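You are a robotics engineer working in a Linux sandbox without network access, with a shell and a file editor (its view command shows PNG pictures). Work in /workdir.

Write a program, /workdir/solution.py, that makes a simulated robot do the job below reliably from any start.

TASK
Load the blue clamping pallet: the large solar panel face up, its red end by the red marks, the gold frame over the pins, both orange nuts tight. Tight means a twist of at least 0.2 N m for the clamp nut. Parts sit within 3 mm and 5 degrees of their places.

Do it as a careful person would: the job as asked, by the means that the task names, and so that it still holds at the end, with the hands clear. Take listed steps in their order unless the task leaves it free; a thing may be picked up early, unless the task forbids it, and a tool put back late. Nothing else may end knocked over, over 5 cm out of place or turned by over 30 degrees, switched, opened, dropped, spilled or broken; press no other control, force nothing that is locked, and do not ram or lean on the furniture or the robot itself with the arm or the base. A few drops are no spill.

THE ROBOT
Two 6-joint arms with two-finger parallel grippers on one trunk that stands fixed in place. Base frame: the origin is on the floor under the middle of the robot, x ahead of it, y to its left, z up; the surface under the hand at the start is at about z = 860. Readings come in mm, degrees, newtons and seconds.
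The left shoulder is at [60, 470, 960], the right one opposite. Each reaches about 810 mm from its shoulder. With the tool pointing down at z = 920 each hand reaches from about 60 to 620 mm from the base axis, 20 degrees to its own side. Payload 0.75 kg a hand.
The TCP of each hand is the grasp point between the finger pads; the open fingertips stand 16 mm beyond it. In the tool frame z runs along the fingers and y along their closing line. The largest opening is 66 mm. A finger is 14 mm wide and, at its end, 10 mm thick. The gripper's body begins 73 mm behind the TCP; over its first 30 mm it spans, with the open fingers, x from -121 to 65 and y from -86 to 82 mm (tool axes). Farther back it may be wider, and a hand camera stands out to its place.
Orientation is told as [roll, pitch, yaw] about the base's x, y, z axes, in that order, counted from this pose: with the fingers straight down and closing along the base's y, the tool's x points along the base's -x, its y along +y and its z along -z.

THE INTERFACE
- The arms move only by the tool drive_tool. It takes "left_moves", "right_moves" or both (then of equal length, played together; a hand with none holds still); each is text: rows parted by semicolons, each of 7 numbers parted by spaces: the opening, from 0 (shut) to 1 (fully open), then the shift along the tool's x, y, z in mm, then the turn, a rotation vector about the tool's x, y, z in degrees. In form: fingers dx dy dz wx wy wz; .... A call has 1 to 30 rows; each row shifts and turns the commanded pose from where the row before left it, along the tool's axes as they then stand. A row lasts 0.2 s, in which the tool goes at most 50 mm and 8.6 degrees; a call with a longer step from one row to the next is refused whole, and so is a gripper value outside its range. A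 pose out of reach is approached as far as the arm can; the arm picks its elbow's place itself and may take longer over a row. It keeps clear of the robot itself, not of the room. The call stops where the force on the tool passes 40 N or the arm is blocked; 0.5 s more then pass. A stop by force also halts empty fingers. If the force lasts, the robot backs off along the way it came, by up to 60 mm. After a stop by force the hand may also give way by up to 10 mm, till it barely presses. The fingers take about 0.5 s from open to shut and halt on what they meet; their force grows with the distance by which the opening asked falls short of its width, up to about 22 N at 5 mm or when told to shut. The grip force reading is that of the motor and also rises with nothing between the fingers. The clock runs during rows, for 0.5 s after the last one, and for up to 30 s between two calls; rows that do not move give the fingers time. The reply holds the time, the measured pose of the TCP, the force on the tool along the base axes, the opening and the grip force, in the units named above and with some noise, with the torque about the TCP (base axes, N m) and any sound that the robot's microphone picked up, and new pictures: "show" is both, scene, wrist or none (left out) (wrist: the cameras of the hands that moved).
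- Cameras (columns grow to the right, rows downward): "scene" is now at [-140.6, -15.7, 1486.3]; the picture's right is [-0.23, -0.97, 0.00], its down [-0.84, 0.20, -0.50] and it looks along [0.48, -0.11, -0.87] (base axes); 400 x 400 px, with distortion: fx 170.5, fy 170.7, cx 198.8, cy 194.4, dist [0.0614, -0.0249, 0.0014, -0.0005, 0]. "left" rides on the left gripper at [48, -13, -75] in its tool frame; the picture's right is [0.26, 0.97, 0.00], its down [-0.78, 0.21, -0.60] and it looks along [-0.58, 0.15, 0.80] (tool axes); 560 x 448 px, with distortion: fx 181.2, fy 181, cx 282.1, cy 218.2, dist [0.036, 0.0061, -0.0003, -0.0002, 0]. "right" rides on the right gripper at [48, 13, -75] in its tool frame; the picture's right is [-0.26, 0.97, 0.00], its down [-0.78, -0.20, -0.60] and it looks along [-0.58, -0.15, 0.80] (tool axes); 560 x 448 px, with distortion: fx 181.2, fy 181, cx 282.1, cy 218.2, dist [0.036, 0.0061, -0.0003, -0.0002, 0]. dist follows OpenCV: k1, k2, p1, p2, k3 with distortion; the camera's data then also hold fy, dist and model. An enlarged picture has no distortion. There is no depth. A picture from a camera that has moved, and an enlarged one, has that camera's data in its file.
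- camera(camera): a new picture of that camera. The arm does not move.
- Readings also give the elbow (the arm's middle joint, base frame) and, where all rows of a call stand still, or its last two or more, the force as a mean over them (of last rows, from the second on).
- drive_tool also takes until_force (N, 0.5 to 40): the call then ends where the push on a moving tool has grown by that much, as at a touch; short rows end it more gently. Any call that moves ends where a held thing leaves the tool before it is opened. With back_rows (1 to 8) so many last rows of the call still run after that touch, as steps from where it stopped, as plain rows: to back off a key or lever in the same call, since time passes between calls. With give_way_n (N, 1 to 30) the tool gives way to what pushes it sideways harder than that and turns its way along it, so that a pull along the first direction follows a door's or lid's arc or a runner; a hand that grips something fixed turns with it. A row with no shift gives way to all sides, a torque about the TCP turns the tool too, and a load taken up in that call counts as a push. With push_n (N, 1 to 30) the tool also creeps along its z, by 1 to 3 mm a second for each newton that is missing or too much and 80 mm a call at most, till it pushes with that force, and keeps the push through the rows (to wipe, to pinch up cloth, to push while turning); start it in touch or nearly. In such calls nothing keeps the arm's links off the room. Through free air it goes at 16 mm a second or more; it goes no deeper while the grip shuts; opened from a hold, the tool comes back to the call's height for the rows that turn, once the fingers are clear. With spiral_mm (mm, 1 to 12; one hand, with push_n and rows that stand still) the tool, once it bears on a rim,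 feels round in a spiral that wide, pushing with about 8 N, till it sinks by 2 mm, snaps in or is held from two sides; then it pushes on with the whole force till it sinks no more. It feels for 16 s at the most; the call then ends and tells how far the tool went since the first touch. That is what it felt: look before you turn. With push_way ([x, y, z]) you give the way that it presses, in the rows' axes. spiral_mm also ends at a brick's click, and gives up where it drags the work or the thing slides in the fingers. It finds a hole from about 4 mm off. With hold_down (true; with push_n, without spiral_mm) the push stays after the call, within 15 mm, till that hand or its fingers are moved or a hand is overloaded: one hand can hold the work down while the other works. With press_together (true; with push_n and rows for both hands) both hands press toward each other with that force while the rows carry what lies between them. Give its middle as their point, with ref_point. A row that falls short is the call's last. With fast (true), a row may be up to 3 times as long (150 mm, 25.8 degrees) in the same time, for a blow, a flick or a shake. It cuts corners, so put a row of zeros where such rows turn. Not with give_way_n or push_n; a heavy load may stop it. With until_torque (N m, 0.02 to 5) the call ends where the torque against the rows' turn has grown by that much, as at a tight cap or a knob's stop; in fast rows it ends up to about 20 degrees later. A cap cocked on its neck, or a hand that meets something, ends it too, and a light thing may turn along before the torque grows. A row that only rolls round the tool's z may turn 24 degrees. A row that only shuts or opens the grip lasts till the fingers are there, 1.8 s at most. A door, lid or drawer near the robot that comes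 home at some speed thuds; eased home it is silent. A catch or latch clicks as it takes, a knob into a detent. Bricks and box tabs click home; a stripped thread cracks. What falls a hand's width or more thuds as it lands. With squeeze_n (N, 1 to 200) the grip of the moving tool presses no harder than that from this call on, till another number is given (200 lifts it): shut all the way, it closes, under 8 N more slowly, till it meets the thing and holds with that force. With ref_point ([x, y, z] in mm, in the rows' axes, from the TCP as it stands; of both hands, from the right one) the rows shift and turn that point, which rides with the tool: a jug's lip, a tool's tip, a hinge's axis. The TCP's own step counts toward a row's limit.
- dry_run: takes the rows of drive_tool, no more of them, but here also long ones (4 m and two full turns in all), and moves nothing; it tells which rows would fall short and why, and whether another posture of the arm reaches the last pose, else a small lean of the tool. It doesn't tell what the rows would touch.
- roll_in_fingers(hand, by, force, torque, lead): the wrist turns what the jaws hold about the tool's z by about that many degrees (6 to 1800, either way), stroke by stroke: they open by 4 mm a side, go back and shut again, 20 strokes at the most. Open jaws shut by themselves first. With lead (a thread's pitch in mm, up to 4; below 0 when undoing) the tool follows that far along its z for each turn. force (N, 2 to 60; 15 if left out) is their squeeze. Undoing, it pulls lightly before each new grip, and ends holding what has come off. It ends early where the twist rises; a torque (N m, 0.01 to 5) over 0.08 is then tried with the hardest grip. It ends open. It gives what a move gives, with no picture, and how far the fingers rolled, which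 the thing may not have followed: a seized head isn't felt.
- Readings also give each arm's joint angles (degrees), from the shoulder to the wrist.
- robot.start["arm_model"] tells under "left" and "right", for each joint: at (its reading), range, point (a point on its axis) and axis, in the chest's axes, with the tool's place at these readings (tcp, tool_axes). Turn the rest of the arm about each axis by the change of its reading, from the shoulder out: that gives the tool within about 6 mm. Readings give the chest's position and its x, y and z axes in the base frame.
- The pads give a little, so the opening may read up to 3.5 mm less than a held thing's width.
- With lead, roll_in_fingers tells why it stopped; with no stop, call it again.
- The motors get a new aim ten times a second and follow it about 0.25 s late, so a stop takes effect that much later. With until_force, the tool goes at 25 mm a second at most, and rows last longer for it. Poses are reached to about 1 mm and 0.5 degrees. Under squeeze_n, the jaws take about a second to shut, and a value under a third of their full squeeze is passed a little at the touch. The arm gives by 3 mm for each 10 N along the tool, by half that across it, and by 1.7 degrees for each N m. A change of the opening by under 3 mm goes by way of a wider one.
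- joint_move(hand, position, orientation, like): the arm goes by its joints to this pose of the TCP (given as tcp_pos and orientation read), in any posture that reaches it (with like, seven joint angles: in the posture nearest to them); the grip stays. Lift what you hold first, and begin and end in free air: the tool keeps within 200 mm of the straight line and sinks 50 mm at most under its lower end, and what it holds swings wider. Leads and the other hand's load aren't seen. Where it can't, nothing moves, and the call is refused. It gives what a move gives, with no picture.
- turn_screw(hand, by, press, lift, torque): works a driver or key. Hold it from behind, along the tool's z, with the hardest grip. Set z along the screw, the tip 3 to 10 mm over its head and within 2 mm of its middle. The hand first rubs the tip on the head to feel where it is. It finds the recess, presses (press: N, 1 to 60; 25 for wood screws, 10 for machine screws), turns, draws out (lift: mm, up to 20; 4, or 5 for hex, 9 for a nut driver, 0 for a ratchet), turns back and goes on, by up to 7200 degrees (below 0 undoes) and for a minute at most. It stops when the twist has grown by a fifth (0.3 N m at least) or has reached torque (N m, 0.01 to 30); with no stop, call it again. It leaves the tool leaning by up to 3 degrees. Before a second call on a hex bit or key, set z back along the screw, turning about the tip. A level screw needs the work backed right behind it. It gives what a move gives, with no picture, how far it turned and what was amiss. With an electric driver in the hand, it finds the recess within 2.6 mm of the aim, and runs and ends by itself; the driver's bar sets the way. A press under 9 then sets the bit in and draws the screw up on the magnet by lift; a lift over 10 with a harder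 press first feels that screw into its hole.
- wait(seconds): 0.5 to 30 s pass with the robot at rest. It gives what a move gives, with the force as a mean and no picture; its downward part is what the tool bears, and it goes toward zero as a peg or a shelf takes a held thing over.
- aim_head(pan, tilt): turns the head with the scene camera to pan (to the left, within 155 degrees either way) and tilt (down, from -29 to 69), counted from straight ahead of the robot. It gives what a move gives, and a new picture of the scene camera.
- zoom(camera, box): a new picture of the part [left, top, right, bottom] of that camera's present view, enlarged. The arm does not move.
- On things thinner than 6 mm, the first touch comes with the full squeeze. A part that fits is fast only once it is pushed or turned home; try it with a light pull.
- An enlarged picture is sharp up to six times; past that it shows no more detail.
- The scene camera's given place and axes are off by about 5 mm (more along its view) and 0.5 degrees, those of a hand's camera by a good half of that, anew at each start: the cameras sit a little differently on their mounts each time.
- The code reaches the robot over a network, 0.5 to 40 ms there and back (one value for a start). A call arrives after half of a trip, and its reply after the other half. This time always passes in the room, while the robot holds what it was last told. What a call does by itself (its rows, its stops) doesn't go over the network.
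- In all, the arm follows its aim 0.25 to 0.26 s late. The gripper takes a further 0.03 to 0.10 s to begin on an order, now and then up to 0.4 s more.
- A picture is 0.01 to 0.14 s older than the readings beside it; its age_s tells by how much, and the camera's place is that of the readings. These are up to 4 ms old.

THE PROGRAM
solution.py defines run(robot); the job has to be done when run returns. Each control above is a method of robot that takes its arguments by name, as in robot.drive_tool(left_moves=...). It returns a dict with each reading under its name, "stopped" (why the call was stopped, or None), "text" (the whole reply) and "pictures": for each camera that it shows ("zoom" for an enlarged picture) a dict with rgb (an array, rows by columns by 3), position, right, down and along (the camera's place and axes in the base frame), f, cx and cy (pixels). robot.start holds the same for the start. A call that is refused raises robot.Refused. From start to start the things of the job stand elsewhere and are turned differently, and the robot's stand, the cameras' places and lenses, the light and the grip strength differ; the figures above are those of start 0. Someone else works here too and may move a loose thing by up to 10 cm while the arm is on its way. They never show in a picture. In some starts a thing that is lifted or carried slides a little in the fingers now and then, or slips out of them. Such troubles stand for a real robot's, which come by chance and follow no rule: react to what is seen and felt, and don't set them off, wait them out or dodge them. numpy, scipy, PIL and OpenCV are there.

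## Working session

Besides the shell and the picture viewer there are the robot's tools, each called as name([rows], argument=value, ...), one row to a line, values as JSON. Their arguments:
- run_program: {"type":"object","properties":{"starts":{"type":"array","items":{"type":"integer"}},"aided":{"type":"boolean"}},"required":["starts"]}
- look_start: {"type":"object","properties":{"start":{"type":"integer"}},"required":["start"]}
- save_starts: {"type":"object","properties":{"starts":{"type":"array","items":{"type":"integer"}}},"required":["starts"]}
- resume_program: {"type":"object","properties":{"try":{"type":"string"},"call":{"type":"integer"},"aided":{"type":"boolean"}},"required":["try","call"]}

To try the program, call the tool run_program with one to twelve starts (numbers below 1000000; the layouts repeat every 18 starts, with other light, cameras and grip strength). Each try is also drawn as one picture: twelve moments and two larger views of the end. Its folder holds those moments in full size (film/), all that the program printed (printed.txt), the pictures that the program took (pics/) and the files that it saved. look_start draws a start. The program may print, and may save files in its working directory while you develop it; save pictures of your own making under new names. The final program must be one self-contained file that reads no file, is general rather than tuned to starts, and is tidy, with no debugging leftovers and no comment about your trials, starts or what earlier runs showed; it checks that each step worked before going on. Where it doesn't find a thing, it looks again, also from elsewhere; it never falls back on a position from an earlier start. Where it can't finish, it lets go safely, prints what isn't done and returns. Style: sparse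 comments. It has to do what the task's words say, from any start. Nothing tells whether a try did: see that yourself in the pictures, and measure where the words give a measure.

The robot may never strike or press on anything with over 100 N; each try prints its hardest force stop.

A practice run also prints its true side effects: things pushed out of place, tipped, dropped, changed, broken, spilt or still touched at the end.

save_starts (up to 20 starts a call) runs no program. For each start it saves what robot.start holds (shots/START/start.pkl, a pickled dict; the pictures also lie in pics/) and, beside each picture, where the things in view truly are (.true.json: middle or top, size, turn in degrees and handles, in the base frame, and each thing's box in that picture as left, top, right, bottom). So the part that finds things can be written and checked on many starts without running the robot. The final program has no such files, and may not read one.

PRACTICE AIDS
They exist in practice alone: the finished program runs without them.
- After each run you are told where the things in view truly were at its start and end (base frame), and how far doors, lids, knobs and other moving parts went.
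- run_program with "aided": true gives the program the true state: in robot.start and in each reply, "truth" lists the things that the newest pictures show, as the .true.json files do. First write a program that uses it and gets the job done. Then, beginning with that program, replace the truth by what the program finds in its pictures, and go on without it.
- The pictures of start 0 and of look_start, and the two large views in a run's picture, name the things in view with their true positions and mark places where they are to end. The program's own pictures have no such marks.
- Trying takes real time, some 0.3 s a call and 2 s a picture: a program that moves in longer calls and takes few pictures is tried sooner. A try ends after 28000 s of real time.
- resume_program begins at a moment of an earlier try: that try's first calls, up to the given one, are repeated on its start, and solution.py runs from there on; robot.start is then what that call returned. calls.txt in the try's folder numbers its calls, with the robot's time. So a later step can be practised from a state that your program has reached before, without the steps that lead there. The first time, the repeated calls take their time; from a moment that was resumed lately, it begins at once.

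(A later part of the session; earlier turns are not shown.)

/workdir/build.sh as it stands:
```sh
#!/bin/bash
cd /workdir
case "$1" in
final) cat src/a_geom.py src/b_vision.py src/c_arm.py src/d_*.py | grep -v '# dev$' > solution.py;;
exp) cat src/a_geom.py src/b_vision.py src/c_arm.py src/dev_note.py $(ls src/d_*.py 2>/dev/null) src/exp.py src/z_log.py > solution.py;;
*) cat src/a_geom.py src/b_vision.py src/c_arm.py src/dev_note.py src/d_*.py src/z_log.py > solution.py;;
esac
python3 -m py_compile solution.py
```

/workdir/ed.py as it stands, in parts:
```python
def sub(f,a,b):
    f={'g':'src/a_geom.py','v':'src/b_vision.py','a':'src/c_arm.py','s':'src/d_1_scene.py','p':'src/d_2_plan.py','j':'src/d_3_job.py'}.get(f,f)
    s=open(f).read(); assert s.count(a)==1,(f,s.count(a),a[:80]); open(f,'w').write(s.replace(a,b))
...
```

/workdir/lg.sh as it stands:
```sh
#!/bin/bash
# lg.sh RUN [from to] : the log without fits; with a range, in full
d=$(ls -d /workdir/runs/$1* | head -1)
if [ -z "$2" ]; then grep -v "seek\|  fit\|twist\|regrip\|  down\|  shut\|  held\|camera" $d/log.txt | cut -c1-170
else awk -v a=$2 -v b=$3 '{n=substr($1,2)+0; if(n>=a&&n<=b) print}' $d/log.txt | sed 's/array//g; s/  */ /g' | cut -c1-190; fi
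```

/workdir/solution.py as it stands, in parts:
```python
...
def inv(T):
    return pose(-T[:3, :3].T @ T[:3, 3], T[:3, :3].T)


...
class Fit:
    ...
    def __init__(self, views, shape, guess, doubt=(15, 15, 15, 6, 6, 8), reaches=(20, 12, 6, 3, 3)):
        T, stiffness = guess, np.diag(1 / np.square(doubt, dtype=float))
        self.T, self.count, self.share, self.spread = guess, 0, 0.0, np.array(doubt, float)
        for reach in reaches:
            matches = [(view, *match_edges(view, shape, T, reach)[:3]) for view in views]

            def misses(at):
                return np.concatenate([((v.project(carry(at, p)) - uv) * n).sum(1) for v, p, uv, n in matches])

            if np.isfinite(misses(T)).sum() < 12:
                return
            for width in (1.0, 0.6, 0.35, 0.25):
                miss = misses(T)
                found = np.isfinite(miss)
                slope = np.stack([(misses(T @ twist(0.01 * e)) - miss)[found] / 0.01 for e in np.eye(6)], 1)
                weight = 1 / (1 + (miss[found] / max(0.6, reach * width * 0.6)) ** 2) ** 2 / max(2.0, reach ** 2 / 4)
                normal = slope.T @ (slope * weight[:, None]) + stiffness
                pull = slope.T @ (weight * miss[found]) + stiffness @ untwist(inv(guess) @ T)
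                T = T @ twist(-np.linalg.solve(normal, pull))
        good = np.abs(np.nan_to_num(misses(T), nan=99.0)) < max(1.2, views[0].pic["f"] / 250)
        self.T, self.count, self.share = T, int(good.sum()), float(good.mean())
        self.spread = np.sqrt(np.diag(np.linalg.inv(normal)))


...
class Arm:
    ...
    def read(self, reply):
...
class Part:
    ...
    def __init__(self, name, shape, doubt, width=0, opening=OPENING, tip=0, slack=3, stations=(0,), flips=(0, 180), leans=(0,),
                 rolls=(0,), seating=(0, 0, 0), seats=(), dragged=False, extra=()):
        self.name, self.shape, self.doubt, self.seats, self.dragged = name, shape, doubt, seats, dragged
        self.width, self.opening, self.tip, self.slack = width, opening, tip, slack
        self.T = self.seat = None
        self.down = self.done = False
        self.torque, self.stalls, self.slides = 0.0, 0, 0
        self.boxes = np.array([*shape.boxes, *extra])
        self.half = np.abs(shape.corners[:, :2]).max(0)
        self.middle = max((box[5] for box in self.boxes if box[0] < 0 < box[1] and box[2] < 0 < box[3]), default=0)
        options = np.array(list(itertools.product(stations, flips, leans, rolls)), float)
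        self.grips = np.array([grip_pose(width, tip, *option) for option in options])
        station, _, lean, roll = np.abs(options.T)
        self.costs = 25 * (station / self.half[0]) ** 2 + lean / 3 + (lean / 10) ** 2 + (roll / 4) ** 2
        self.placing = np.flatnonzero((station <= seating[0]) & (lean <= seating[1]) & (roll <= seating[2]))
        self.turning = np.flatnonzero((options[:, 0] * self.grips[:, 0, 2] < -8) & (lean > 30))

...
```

```bash
cd /workdir && ./lg.sh 061_start125 455 665 | grep -v "seek\|  low" | head -120
```

```text
#455 fit pallet 90 348 0.87 [330.56 17.12 -0.23 -90.62 0.64 0.19] [0.12 0.13 0.23 0.27 0.17 0.07]
#455 USE right [-0.01 -0.32 0.49 0.07 0.03 -3.45] [0.34 0.45 0.73 0.13 0.32 0.52] [330.9 17.23 -0.07 -90.63 0.57 0.16]
#457 fit frame 91 220 0.54 [353.24 40.78 14.28 93.59 24.99 1.1 ] [0.26 1.18 0.79 0.34 0.33 0.44]
#458 fit frame 92 227 0.56 [351.66 40.05 14.29 93.64 25.04 1.19] [0.25 0.85 0.58 0.25 0.29 0.4 ]
#458 PLAN frame [1092.47 105.24]
#458 SHIFT frame left 126 [351.66 40.05 93.64] [449. 113.79 93.64]
#461 fit pallet 93 424 0.94 [329.47 15.12 0.78 -89.88 0.75 -0.71] [0.2 0.2 0.29 0.4 0.22 0.11]
#462 fit pallet 94 434 0.91 [329.84 16.12 0.7 -89.61 0.59 -0.58] [0.12 0.13 0.18 0.26 0.15 0.07]
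#462 USE left [ 0. -0.27 0.62 -0.4 -0.21 0.37] [0.34 0.27 0.42 0.12 0.21 0.45] [330. 16.09 0.5 -89.6 0.56 -0.56]
#462 TAKE frame left 126 [ 55. 0. -3.36 -10. 0. 0. ]
#464 fit frame 95 200 0.99 [348.56 36.16 26.28 94.32 33.63 2.38] [0.24 0.24 0.64 0.7 0.4 0.18]
#471 fit frame 96 188 0.89 [347.91 36.2 26.4 94.19 33.35 2.29] [0.16 0.06 0.25 0.71 0.31 0.1 ]
#478 fit frame 97 195 0.94 [348.17 35.87 26.43 94.26 33.47 2.38] [0.15 0.05 0.19 0.66 0.27 0.1 ]
#483 down [ 0.27 -0.12 -0.19 0.08 0.11 0.19] [-6.2 7.9 1.2]
#485 shut 55.8 [10.2 -9.4 6. ] [ 0.59 -0.43 0.22 0.14 0.05 0.46]
#486 fit frame 98 205 0.88 [347.26 35.83 26.82 94.99 34.7 2.62] [0.21 0.04 0.15 0.49 0.26 0.1 ]
#488 fit frame 99 192 0.74 [339.29 41.3 48.48 89.18 18.37 -13.78] [0.14 0.13 0.66 0.61 0.53 0.11]
#488 held [54.24 0.57 4.77 7.95 14.29 -0.94]
#488 LAY [449. 113.79 2.75 89.18 -0. -0. ]
#489 stopped left stopped in row 1 (left hand): the held thing left the tool; the commanded pose is now the measured one [347.99 92.1 943.18] [-0.1 -0.1 -0.8]
#489 TROUBLE the left arm was stopped: stopped in row 1 (left hand): the held thing left the tool; the commanded pose is now the measured one
#497 fit pallet 99 395 0.82 [323.06 12.29 -0.67 -89.38 -0.34 0.03] [0.14 0.6 0.8 0.34 0.37 0.25]
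#497 fit frame 99 145 1.0 [341.37 50.26 0.02 92.69 -0.03 0. ] [0.25 1.18 1. 0.5 0.49 0.68]
#497 fit nut 99 192 1.0 [470.72 257.61 -0.07 178.58 0.02 -0. ] [0.98 0.52 0.99 0.5 0.5 7.91]
#497 fit nut 99 144 1.0 [389.13 341.57 -0. 177.5 -0.05 0.03] [0.85 0.68 0.99 0.5 0.5 8. ]
#497 fit board 99 323 0.96 [ 400.63 -213.95 1.1 90.15 -2.31 -0.2 ] [0.57 0.78 0.98 0.25 0.44 0.37]
#499 fit pallet 100 371 0.95 [330.07 14.87 0.69 -89.8 -0.03 -0.69] [0.28 0.2 0.52 0.34 0.23 0.1 ]
#500 fit pallet 101 367 0.9 [330.07 16.47 0.09 -89.7 0.06 -0.49] [0.19 0.13 0.35 0.22 0.15 0.07]
#500 USE left [ 0. -0.27 0.69 -0.45 -0.31 0.36] [0.34 0.27 0.42 0.12 0.21 0.45] [330.07 16.3 0.1 -89.69 0.05 -0.46]
#502 fit frame 102 372 0.99 [332.03 49.87 19.88 92.89 -0.11 0.21] [0.28 0.23 0.5 0.42 0.23 0.11]
#502 FLIP frame
#503 fit frame 103 403 1.0 [331.64 48.36 20.36 -87.22 -0.07 0.19] [0.12 0.13 0.28 0.27 0.16 0.08]
#503 TAKE frame left 67 [0. 0. 1.5 0. 0. 0. ]
#505 fit frame 104 362 0.97 [331.66 48.6 20.22 -87.18 -0.49 0.2 ] [0.05 0.06 0.16 0.59 0.17 0.06]
#513 fit frame 105 355 0.94 [331.92 49.32 20.42 -87.14 -0.38 0.11] [0.04 0.05 0.13 0.45 0.13 0.06]
#517 fit frame 106 347 0.93 [331.57 49.21 20.36 -87.1 -0.33 0.22] [0.04 0.05 0.11 0.43 0.12 0.05]
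#521 down [-0.22 -0.74 -0.4 -0.27 -0.08 -0.17] [-1.3 2.9 2.1]
#523 shut 55.4 [-4.5 6.7 0.1] [-0.32 -1.22 -0.4 -0.41 -0.05 -0.15]
#524 fit frame 107 305 0.91 [331.69 50.14 20.81 -87.13 -0.1 0.06] [0.04 0.05 0.11 0.42 0.1 0.05]
#525 TROUBLE the frame is not held
#526 stopped left stopped in row 2 (left hand): the held thing left the tool; the commanded pose is now the measured one [331.94 50.3 929.13] [ 4.2 -5.6 2.5]
#533 fit pallet 107 393 0.81 [322.98 12.33 -0.52 -89.42 -0.36 0.04] [0.14 0.62 0.81 0.34 0.38 0.26]
#533 fit frame 107 154 1.0 [339.44 53.73 0.05 93.09 -0.06 0.02] [0.26 1.18 1. 0.5 0.49 0.67]
#533 fit nut 107 191 1.0 [470.71 257.66 -0.07 178.76 0.02 -0. ] [0.98 0.51 0.99 0.5 0.5 7.89]
#533 fit nut 107 144 1.0 [389.1 341.56 -0. 177.5 -0.05 0.03] [0.85 0.68 0.99 0.5 0.5 8. ]
#533 fit board 107 323 0.96 [ 400.65 -213.96 1.11 90.16 -2.33 -0.2 ] [0.57 0.78 0.98 0.25 0.43 0.37]
#535 fit pallet 108 379 0.95 [329.98 13.63 -1.04 -89.96 -0.06 -0.16] [0.27 0.2 0.51 0.33 0.22 0.11]
#536 fit pallet 109 366 0.89 [330.47 15.29 -0.53 -89.85 -0.05 0.1 ] [0.18 0.15 0.34 0.22 0.13 0.07]
#536 USE left [ 0. -0.33 0.63 -0.46 -0.3 0.37] [0.35 0.28 0.42 0.12 0.21 0.45] [330.5 15.23 -0.3 -89.85 -0.06 0.11]
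#538 fit frame 110 397 0.98 [330.76 53.1 21.54 93.34 -0.11 0.28] [0.16 0.17 0.35 0.34 0.2 0.1 ]
#538 FLIP frame
#539 fit frame 111 401 0.99 [330.97 51.33 22.2 -86.74 -0.2 0.35] [0.12 0.13 0.27 0.26 0.15 0.07]
#539 TAKE frame left 67 [0. 0. 1.5 0. 0. 0. ]
#541 fit frame 112 360 0.96 [331. 52.41 21.18 -86.69 -0.63 0.29] [0.05 0.06 0.16 0.6 0.17 0.06]
#548 fit frame 113 353 0.94 [330.03 52.39 20.64 -86.73 -0.4 0.23] [0.04 0.05 0.13 0.46 0.13 0.06]
#553 fit frame 114 333 0.9 [330.45 52.25 20.97 -86.67 -0.39 0.28] [0.04 0.05 0.12 0.44 0.12 0.05]
#558 down [ 0.38 0.3 -0.47 0.06 -0.01 -0.06] [ 1.2 -3. 3.4]
#560 shut 55.4 [-1.2 0.7 0.1] [ 0.65 -0.12 0.04 -0.03 -0.07 -0.06]
#561 fit frame 115 299 0.9 [329.58 52.15 21.77 -86.69 -0.14 0.36] [0.04 0.05 0.11 0.42 0.1 0.06]
#563 fit frame 116 395 0.97 [327.07 54.81 26.73 -86.5 -6.18 17.51] [0.08 0.05 0.1 0.39 0.16 0.06]
#563 held [ 7.75 3.59 20.51 -5.41 18.72 -0.83]
#564 stopped left stopped in row 2 (left hand): the held thing left the tool; the commanded pose is now the measured one [329.46 53.15 929.83] [ 4.1 -6.7 2.8]
#564 TROUBLE the left arm was stopped: stopped in row 2 (left hand): the held thing left the tool; the commanded pose is now the measured one
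#572 fit pallet 116 410 0.79 [322.07 12.31 -0.2 -89.09 -0.43 0.31] [0.15 0.7 0.85 0.35 0.41 0.32]
#572 fit frame 116 146 0.91 [317.03 55.74 0.03 93.1 -0.03 0.02] [0.26 1.06 0.99 0.46 0.49 0.69]
#572 fit nut 116 191 1.0 [470.69 257.63 -0.06 178.29 0.02 -0.01] [0.98 0.52 0.99 0.5 0.5 7.95]
#572 fit nut 116 144 1.0 [389.07 341.58 -0. 177.5 -0.05 0.03] [0.85 0.68 0.99 0.5 0.5 8. ]
#572 fit board 116 323 0.96 [ 400.62 -213.94 1.1 90.15 -2.32 -0.2 ] [0.57 0.78 0.98 0.25 0.43 0.37]
#574 fit pallet 117 382 0.87 [330.13 13.46 -0.22 -89.84 -0.16 0.01] [0.17 0.17 0.32 0.28 0.16 0.1 ]
#575 fit pallet 118 406 0.88 [330.19 15.44 -0.44 -89.71 -0.1 0.09] [0.11 0.11 0.21 0.18 0.1 0.06]
#575 USE left [ 0. -0.34 0.61 -0.47 -0.27 0.37] [0.35 0.28 0.42 0.13 0.21 0.46] [330.19 15.41 -0.25 -89.72 -0.1 0.1 ]
#577 fit frame 119 415 1.0 [323.29 59.54 21.18 93.55 -0.12 15.5 ] [0.07 0.14 0.25 0.28 0.27 0.12]
#577 FLIP frame
#578 fit frame 120 423 1.0 [323.97 57.88 20.87 -86.49 -0.12 15.55] [0.05 0.11 0.2 0.21 0.2 0.09]
#578 TAKE frame left 72 [ 0. 0. 2.72 0. -10. 0. ]
#580 fit frame 121 321 1.0 [323.17 59.19 20.57 -86.39 -0.36 15.54] [0.1 0.07 0.22 0.62 0.18 0.08]
#588 fit frame 122 342 0.99 [323.63 59.95 21.23 -86.4 -0.36 15.54] [0.05 0.05 0.12 0.45 0.11 0.06]
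#593 fit frame 123 342 0.97 [322.88 59.8 20.55 -86.39 -0.26 15.53] [0.04 0.05 0.11 0.41 0.1 0.06]
#597 down [-1.21 -0.46 0.12 0.04 0.18 -0.27] [ 2. -0.9 4.7]
#599 shut 55.5 [ 0.3 -2. -0.4] [-2.21 -0.22 -0.23 0.26 0.24 -0.45]
#600 fit frame 124 321 0.98 [325.02 59.87 21.43 -86.27 -0.34 15.48] [0.04 0.05 0.09 0.37 0.09 0.05]
#601 stopped left stopped in row 5 (left hand): the held thing left the tool; the commanded pose is now the measured one [325.01 69.38 948.95] [-2.7 2. -1.7]
#601 TROUBLE the left arm was stopped: stopped in row 5 (left hand): the held thing left the tool; the commanded pose is now the measured one
#609 fit pallet 124 461 0.73 [323.72 12.22 -0.94 -89.71 -0.32 -0.08] [0.13 0.6 0.78 0.31 0.35 0.25]
#609 fit frame 124 149 0.9 [319.62 58.11 0. -85.83 -0.02 0.02] [0.25 1.07 0.99 0.46 0.49 0.7 ]
#609 fit nut 124 191 1.0 [470.73 257.65 -0.07 178.62 0.02 -0. ] [0.98 0.51 0.99 0.5 0.5 7.9 ]
#609 fit nut 124 144 1.0 [389.07 341.55 0. 177.5 -0.05 0.03] [0.85 0.68 0.99 0.5 0.5 8. ]
#609 fit board 124 323 0.96 [ 400.64 -213.95 1.11 90.15 -2.33 -0.2 ] [0.57 0.78 0.98 0.25 0.44 0.37]
#611 fit pallet 125 393 0.89 [330.31 14.2 0.14 -89.8 -0.1 0.03] [0.17 0.17 0.33 0.3 0.16 0.1 ]
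#612 fit pallet 126 387 0.89 [330.09 15.42 0.29 -89.76 -0.03 0.01] [0.18 0.15 0.33 0.23 0.13 0.07]
#612 USE left [ 0. -0.33 0.62 -0.48 -0.27 0.37] [0.36 0.28 0.43 0.13 0.21 0.46] [330.05 15.47 0.15 -89.76 -0.02 -0.01]
#614 fit frame 127 419 1.0 [325.84 61.95 20.29 -85.28 -0.07 15.03] [0.07 0.14 0.25 0.27 0.25 0.12]
#615 fit frame 128 423 1.0 [326.19 60.01 20.49 -85.38 -0.07 15.1 ] [0.05 0.11 0.2 0.21 0.19 0.09]
#615 TAKE frame left 67 [0. 0. 1.5 0. 0. 0. ]
#617 fit frame 129 313 1.0 [325.69 61.69 19.54 -85.37 -0.43 15.1 ] [0.12 0.07 0.17 0.64 0.22 0.07]
#627 fit frame 130 359 1.0 [325.71 61.54 20.5 -85.3 -0.38 15.1 ] [0.05 0.05 0.12 0.45 0.13 0.06]
#631 fit frame 131 351 0.96 [325.66 61.82 20.03 -85.31 -0.31 15.02] [0.04 0.05 0.11 0.41 0.12 0.06]
#636 down [ 0.91 0.16 1.82 -0.16 -0.18 0.02] [-2.1 2.5 2.5]
#642 shut 55.0 [ 3.8 -3. 3. ] [ 0.03 -0.59 1.51 -0.14 -0.07 -0.15]
#643 fit frame 132 326 0.98 [325.58 61.59 20.38 -85.35 -0.35 15.08] [0.04 0.05 0.1 0.37 0.1 0.05]
#644 stopped left stopped in row 5 (left hand): the held thing left the tool; the commanded pose is now the measured one [323.94 68.2 945.36] [-2.5 3.4 -2. ]
#644 TROUBLE the left arm was stopped: stopped in row 5 (left hand): the held thing left the tool; the commanded pose is now the measured one
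#652 fit pallet 132 475 0.76 [323.72 12.22 -0.93 -89.71 -0.3 -0.08] [0.13 0.6 0.78 0.3 0.33 0.25]
#652 fit frame 132 162 0.91 [319.49 59.55 0. -85.39 -0.02 0.03] [0.25 1.07 0.99 0.46 0.49 0.7 ]
#652 fit nut 132 192 1.0 [470.67 257.63 -0.07 178.64 0.02 -0. ] [0.98 0.51 0.99 0.5 0.5 7.9 ]
#652 fit nut 132 144 1.0 [389.13 341.57 0. 177.5 -0.05 0.03] [0.85 0.68 0.99 0.5 0.5 8. ]
#652 fit board 132 322 0.96 [ 400.64 -213.96 1.11 90.15 -2.33 -0.2 ] [0.57 0.78 0.98 0.25 0.43 0.37]
#654 fit pallet 133 390 0.88 [330.23 14.18 -0.04 -89.8 -0.07 -0.01] [0.16 0.17 0.33 0.29 0.16 0.1 ]
#655 fit pallet 134 393 0.89 [330.03 15.91 0.39 -89.68 -0.02 0.02] [0.18 0.15 0.32 0.23 0.13 0.07]
#655 USE left [ 0. -0.32 0.63 -0.49 -0.26 0.37] [0.36 0.28 0.43 0.13 0.21 0.47] [329.99 15.97 0.21 -89.68 -0.01 -0. ]
#657 fit frame 135 418 1.0 [325.86 63.03 20.17 -84.86 -0.18 14.83] [0.07 0.14 0.26 0.28 0.25 0.12]
#658 fit frame 136 423 1.0 [326.32 61.86 20.57 -84.89 -0.19 14.91] [0.05 0.11 0.2 0.22 0.19 0.09]
#658 TAKE frame left 67 [0. 0. 1.5 0. 0. 0. ]
#660 fit frame 137 344 1.0 [325.88 62.56 19.24 -84.93 -0.57 14.84] [0.06 0.07 0.17 0.62 0.17 0.06]
```

```bash
cd /workdir && ./lg.sh 061_start118 176 300 | grep -v "seek\|  low" | head -90; cat sh2.py | head -30
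```

```text
#176 fit panel 43 433 0.93 [ 510.26 -205.78 47.91 91.04 0.13 0. ] [0.07 0.02 0.08 0.15 0.08 0.05]
#176 held [-16.13 0.15 0.79 -0.07 -10.31 -0.24]
#176 stands 0.0
#176 DROP panel [417.08 -26.61 28.93] 0.79
#178 TROUBLE the panel dropped
#186 fit pallet 43 291 0.8 [396.44 9.04 0.15 8.46 -0.17 0.08] [0.8 0.22 0.95 0.37 0.2 0.21]
#186 fit frame 43 844 1.0 [448.83 201.75 0.65 1.04 -0.23 -0.21] [0.84 0.29 0.91 0.35 0.17 0.13]
#186 fit panel 43 334 0.86 [426.78 -47.71 2.64 22.03 8.45 -22.62] [6.16 6.74 6.01 0.95 0.75 0.81]
#186 fit nut 43 144 1.0 [ 334.48 313.57 -0.1 -175.83 0.04 0.06] [0.81 0.54 0.99 0.5 0.5 5.68]
#186 fit nut 43 144 1.0 [399.38 367.01 0.02 177.5 -0.04 0.02] [0.85 0.7 0.99 0.5 0.49 8. ]
#186 fit board 43 392 0.97 [ 410.84 -163.87 1.61 90.86 -3.39 -0.25] [0.51 0.75 0.98 0.24 0.44 0.37]
#188 fit pallet 44 384 0.83 [392.3 22. -0.11 8.78 0.02 0.16] [0.25 0.28 0.49 0.28 0.25 0.13]
#189 fit pallet 45 372 0.8 [392.07 21.17 0.52 8.72 -0.04 0.07] [0.16 0.18 0.32 0.19 0.16 0.08]
#189 USE right [-0. -0.47 0.52 3.76 -1.99 -1.99] [0.32 0.41 0.71 0.13 0.35 0.55] [392. 21.14 0.28 8.72 -0.02 0.08]
#191 fit panel 46 540 0.94 [415.93 -32.24 10.97 23.14 9.62 -22.95] [0.18 0.05 0.3 0.41 0.2 0.1 ]
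#192 fit panel 47 527 0.93 [415.14 -31.12 10.41 23.27 9.72 -22.9 ] [0.17 0.05 0.28 0.38 0.19 0.09]
#193 fit board 48 157 0.73 [ 410.86 -147.81 -0.08 90.38 -0.12 0.01] [0.18 0.3 0.27 0.43 0.34 0.19]
#193 PLAN panel [inf inf inf]
#193 slides 230.22
#193 SLIDE panel right 25 [415.14 -31.12 10.41 23.27 9.72 -22.9 ] [93.86 -5.86 0. ]
#195 fit panel 49 473 0.79 [414.1 -32.19 11. 23.1 9.9 -23.15] [0.11 0.05 0.18 0.36 0.16 0.1 ]
#209 TROUBLE the panel was not felt
#217 fit pallet 49 286 0.69 [391.09 16.19 0.17 7.54 -0.16 0.1 ] [0.79 0.2 0.94 0.37 0.2 0.2 ]
#217 fit frame 49 844 1.0 [448.83 201.75 0.65 1.04 -0.23 -0.21] [0.84 0.29 0.91 0.35 0.17 0.13]
#217 fit panel 49 283 0.78 [414.02 -39.43 -1.26 10.83 -0.18 -11.9 ] [7.83 4.73 9.77 1.9 1.27 0.76]
#217 fit nut 49 144 1.0 [ 334.5 313.56 -0.1 -176.19 0.04 0.06] [0.8 0.54 0.99 0.5 0.5 5.86]
#217 fit nut 49 144 1.0 [399.38 367.04 0.01 177.5 -0.04 0.02] [0.85 0.69 0.99 0.5 0.49 8. ]
#217 fit board 49 392 0.97 [ 410.83 -163.87 1.6 90.85 -3.38 -0.25] [0.51 0.75 0.98 0.24 0.44 0.37]
#219 fit pallet 50 356 0.78 [386.77 30.11 -0.15 8.04 0.02 0.09] [0.27 0.31 0.52 0.28 0.26 0.14]
#220 fit pallet 51 350 0.76 [386.07 28.99 0.16 7.98 -0.04 0.05] [0.17 0.19 0.34 0.19 0.17 0.09]
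#220 USE right [-0. -0.48 0.52 3.77 -2. -1.99] [0.33 0.41 0.71 0.13 0.34 0.55] [386.03 29. 0.09 7.98 -0.03 0.05]
#222 fit panel 52 346 0.74 [403.79 -24.41 6.34 11.3 1.86 -14.23] [0.25 0.15 0.55 0.49 0.38 0.14]
#223 fit panel 53 344 0.74 [403.91 -22.8 6.06 11.34 1.89 -14.19] [0.23 0.14 0.51 0.45 0.35 0.13]
#224 fit board 54 165 0.79 [ 411.22 -147.14 -0.24 90.36 -0.13 -0. ] [0.15 0.33 0.24 0.36 0.31 0.18]
#224 PLAN panel [1107.24 inf 55.19]
#224 SHIFT pallet left 2 [386.03 29. 7.98] [399. 93.02 -7.02]
#227 fit pallet 55 372 0.83 [376. 0.21 1.06 5.26 0.26 0.29] [0.13 0.23 0.32 0.26 0.26 0.16]
#228 fit pallet 56 373 0.81 [375.87 2.49 0.33 5.59 0.24 0. ] [0.08 0.15 0.21 0.17 0.17 0.1 ]
#228 USE left [ 0.02 -0.05 -0.43 -5.96 0.37 -1.4 ] [0.32 0.39 0.66 0.14 0.33 0.41] [375.93 2.67 0.18 5.6 0.22 -0.01]
#228 TAKE pallet left 2 [-35. 0. 14.39 0. -20. 0. ]
#230 fit pallet 57 399 0.8 [374.9 1.87 -0.89 5.47 0.05 -0.02] [0.09 0.06 0.13 0.22 0.1 0.07]
#233 fit pallet 58 340 0.69 [375.18 2.41 -0.56 5.51 -0.04 -0.12] [0.12 0.05 0.1 0.17 0.09 0.06]
#237 fit pallet 59 319 0.7 [375.09 2.1 -0.07 5.51 -0.04 -0.03] [0.11 0.05 0.09 0.16 0.07 0.07]
#241 down [ 0.61 0.57 1.27 0.2 -0.03 0.34] [ 2.4 -7.5 0.8]
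#243 shut 58.1 [ 2.6 -7.9 3. ] [1.13 0.33 2.11 0.1 0.1 0.34]
#249 fit pallet 60 414 0.8 [398.58 92.66 0.8 -7.37 -0.18 0.03] [0.09 0.06 0.13 0.21 0.1 0.07]
#249 TAKE panel left 200 [ 0. 0. -2.12 -12.7 -29.87 3.4 ]
#251 fit panel 61 130 0.25 [401. 20.96 1.57 20.13 5.23 -37.09] [1.64 0.82 2.65 0.92 1.83 0.67]
#251 TROUBLE the panel is not where it was
#259 fit pallet 61 682 0.84 [410.98 107.99 0.12 -5.36 -0.32 0.22] [0.76 0.28 0.9 0.31 0.17 0.14]
#259 fit frame 61 844 1.0 [448.8 201.74 0.67 1.05 -0.24 -0.22] [0.84 0.29 0.91 0.35 0.17 0.13]
#259 fit panel 61 228 0.74 [420.5 49.41 0.37 -1.87 -2.89 -11.27] [ 8.23 1.39 10.49 1.96 1.27 0.45]
#259 fit nut 61 144 1.0 [ 334.48 313.55 -0.1 -176.09 0.04 0.06] [0.8 0.54 0.99 0.5 0.5 5.85]
#259 fit nut 61 144 1.0 [399.36 367. 0.01 177.5 -0.04 0.02] [0.85 0.7 0.99 0.5 0.49 8. ]
#259 fit board 61 392 0.97 [ 410.86 -163.87 1.6 90.85 -3.37 -0.25] [0.51 0.75 0.98 0.24 0.44 0.37]
#261 fit pallet 62 361 0.89 [397.82 92.13 0.21 -7.54 0.28 -0.22] [0.27 0.22 0.48 0.34 0.25 0.1 ]
#262 fit pallet 63 362 0.88 [397.55 94.5 0.74 -7.36 0.21 -0.17] [0.18 0.15 0.32 0.24 0.17 0.07]
#262 USE left [ 0.02 -0.37 0.14 -5.94 0.08 -1.33] [0.32 0.35 0.54 0.12 0.28 0.38] [397.35 94.78 0.44 -7.38 0.2 -0.18]
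#264 fit panel 64 331 0.91 [399.99 34.6 6.65 -3.87 -1.74 -13.13] [0.24 0.42 0.48 0.22 0.29 0.21]
#265 fit panel 65 333 0.91 [399.66 35.79 6.26 -3.81 -1.75 -13.16] [0.23 0.41 0.48 0.22 0.3 0.21]
#265 PLAN panel [2344.53 inf 260.93]
#265 SHIFT pallet left 3 [397.35 94.78 -7.38] [499. 23.02 -97.38]
#265 TAKE pallet left 3 [-35. 0. 15.5 0. -30. 0. ]
#267 fit pallet 66 369 0.73 [397.72 94.16 -0.29 -7.35 -0.09 -0.01] [0.15 0.07 0.14 0.23 0.11 0.08]
#272 fit pallet 67 344 0.71 [398.41 94.76 -0.68 -7.24 0.06 -0.2 ] [0.24 0.05 0.1 0.15 0.08 0.06]
#276 fit pallet 68 339 0.73 [398.86 93.73 0.23 -7.27 -0.03 -0.01] [0.24 0.05 0.08 0.14 0.07 0.06]
#278 down [ 0.11 -0.27 0.22 -0.39 -0.2 0.17] [ 0.7 -2. 4. ]
#280 shut 58.1 [-1.3 2.1 -0.5] [ 0.13 -0.12 0.56 -0.25 -0.16 0.15]
#282 stopped left stopped in row 1 (left hand): the force on the tool passed its limit at 40 N (the readings are from after the stop); the commanded pose is now the measured one [502.26 68.9
#282 TROUBLE the left arm was stopped: stopped in row 1 (left hand): the force on the tool passed its limit at 40 N (the readings are from after the stop); the commanded pose is now the meas
#290 fit pallet 68 489 0.93 [511.42 43.88 0.28 -93.59 -0.33 0.21] [0.24 0.95 0.93 0.24 0.29 0.27]
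#290 fit frame 68 844 1.0 [448.82 201.75 0.65 1.04 -0.23 -0.21] [0.84 0.29 0.91 0.35 0.17 0.13]
#290 fit panel 68 357 0.84 [416.46 16.12 4.48 -42.52 -0.45 0.37] [2.77 2.77 4.58 0.77 0.85 0.52]
#290 fit nut 68 144 1.0 [ 334.5 313.57 -0.1 -175.6 0.04 0.06] [0.81 0.53 0.99 0.5 0.5 5.56]
#290 fit nut 68 144 1.0 [399.38 367.01 0.01 177.5 -0.04 0.02] [0.85 0.69 0.99 0.5 0.49 8. ]
#290 fit board 68 392 0.97 [ 410.84 -163.87 1.6 90.84 -3.38 -0.25] [0.51 0.75 0.98 0.24 0.44 0.37]
#292 fit pallet 69 474 0.92 [506.72 58.9 0.63 -93.33 -0.04 -0.04] [0.23 0.21 0.32 0.19 0.14 0.09]
#293 fit pallet 70 474 0.92 [506.97 58.59 0.56 -93.36 0.05 -0.04] [0.18 0.17 0.25 0.15 0.11 0.07]
#293 USE right [-0. -0.32 0.33 3.77 -1.9 -2.03] [0.33 0.37 0.67 0.13 0.32 0.55] [506.98 58.59 0.26 -93.35 0.06 -0.01]
#295 fit panel 71 517 0.87 [414.58 30.42 -0.52 -41.94 -0.04 -0.24] [0.04 0.13 0.18 0.19 0.26 0.15]
#296 fit panel 72 526 0.88 [415.75 30.65 -0.12 -41.95 -0.01 -0.25] [0.04 0.13 0.17 0.19 0.25 0.14]
#299 fit pallet 73 429 0.97 [496.1 26.2 1.19 -95.79 0.22 -0.13] [0.14 0.24 0.4 0.27 0.16 0.09]
#300 fit pallet 74 347 0.89 [496.56 27.04 0.55 -95.64 0.2 -0.23] [0.18 0.26 0.45 0.28 0.13 0.08]
#300 USE left [ 0.02 -0.07 -0.27 -5.88 0.21 -1.46] [0.33 0.26 0.44 0.12 0.23 0.32] [496.75 26.92 0.3 -95.64 0.2 -0.24]
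#300 TAKE panel left 197 [ 0. 0. 2.39 0. -20. 0. ]
# sh2.py run:idx ... : stored views with their fits
exec(open('/workdir/dv.py').read())
ims=[]
for a in sys.argv[1:]:
    run,k=a.split(':');v=oneview(run,int(k))
    im=up(draw(v,[(eval(n),T,h) for n,T,h in v.d['fits']]));cv2.putText(im,a,(5,20),0,.7,(0,0,255),2);ims.append(im)
mont(ims,'/workdir/tmp/a.png',min(3,len(ims)) if len(ims)!=4 else 2)
```

```bash
cd /workdir && cat ed.py && python3 - <<'E'
exec(open('ed.py').read())
sub(v,"        self.T, self.count, self.share, self.spread = guess, 0, 0.0, np.array(doubt, float)\n","        self.T, self.count, self.share = guess, 0, 0.0\n        self.spread = np.array(doubt, float)  # dev\n")
sub(v,"        self.spread = np.sqrt(np.diag(np.linalg.inv(normal)))\n","        self.spread = np.sqrt(np.diag(np.linalg.inv(normal)))  # dev\n")
sub(s,"        self.width, self.opening, self.tip, self.slack = width, opening, tip, slack\n","        self.width, self.opening, self.slack = width, opening, slack\n")
E
grep -n "\.tip\b\|spread" src/*.py | cut -c1-150; ./build.sh final; grep -c "" solution.py; grep -n "spread\|# dev" solution.py; cp solution.py tmp/final_062.py; rm -rf tmp/src_062; cp -r src tmp/src_062
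```

```text
def sub(f,a,b):
    f={'g':'src/a_geom.py','v':'src/b_vision.py','a':'src/c_arm.py','s':'src/d_1_scene.py','p':'src/d_2_plan.py','j':'src/d_3_job.py'}.get(f,f)
    s=open(f).read(); assert s.count(a)==1,(f,s.count(a),a[:80]); open(f,'w').write(s.replace(a,b))
def between(f,a,b,new):
    f={'g':'src/a_geom.py','v':'src/b_vision.py','a':'src/c_arm.py','s':'src/d_1_scene.py','p':'src/d_2_plan.py','j':'src/d_3_job.py'}.get(f,f)
    s=open(f).read(); assert s.count(a)==1,(f,s.count(a),a); i=s.index(a); j=s.index(b,i+len(a)) if b else len(s)
    open(f,'w').write(s[:i]+new+s[j:])
src/b_vision.py:225:        self.T, self.count, self.share, self.spread = guess, 0, 0.0, np.array(doubt, float)
src/b_vision.py:244:        self.spread = np.sqrt(np.diag(np.linalg.inv(normal)))
src/d_1_scene.py:25:        self.width, self.opening, self.tip, self.slack = width, opening, tip, slack
src/d_1_scene.py:127:        if fit: note("  fit", part.name, len(VIEWS) - 1, fit.count, fit.share, brief(fit.T), fit.spread)  # dev
1734
331:        self.T, self.count, self.share, self.spread = guess, 0, 0.0, np.array(doubt, float)
350:        self.spread = np.sqrt(np.diag(np.linalg.inv(normal)))
Traceback (most recent call last):
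  File "<stdin>", line 2, in <module>
NameError: name 'v' is not defined
```

```bash
cd /workdir && python3 - <<'E'
exec(open('ed.py').read())
sub('v',"        self.T, self.count, self.share, self.spread = guess, 0, 0.0, np.array(doubt, float)\n","        self.T, self.count, self.share = guess, 0, 0.0\n        self.spread = np.array(doubt, float)  # dev\n")
sub('v',"        self.spread = np.sqrt(np.diag(np.linalg.inv(normal)))\n","        self.spread = np.sqrt(np.diag(np.linalg.inv(normal)))  # dev\n")
sub('s',"        self.width, self.opening, self.tip, self.slack = width, opening, tip, slack\n","        self.width, self.opening, self.slack = width, opening, slack\n")
E
grep -n "\.tip\b\|spread" src/*.py | cut -c1-150; ./build.sh final; grep -c "" solution.py; grep -n "spread\|# dev" solution.py; cp solution.py tmp/final_062.py; rm -rf tmp/src_062; cp -r src tmp/src_062
```

```text
src/b_vision.py:226:        self.spread = np.array(doubt, float)  # dev
src/b_vision.py:245:        self.spread = np.sqrt(np.diag(np.linalg.inv(normal)))  # dev
src/d_1_scene.py:127:        if fit: note("  fit", part.name, len(VIEWS) - 1, fit.count, fit.share, brief(fit.T), fit.spread)  # dev
1733
```

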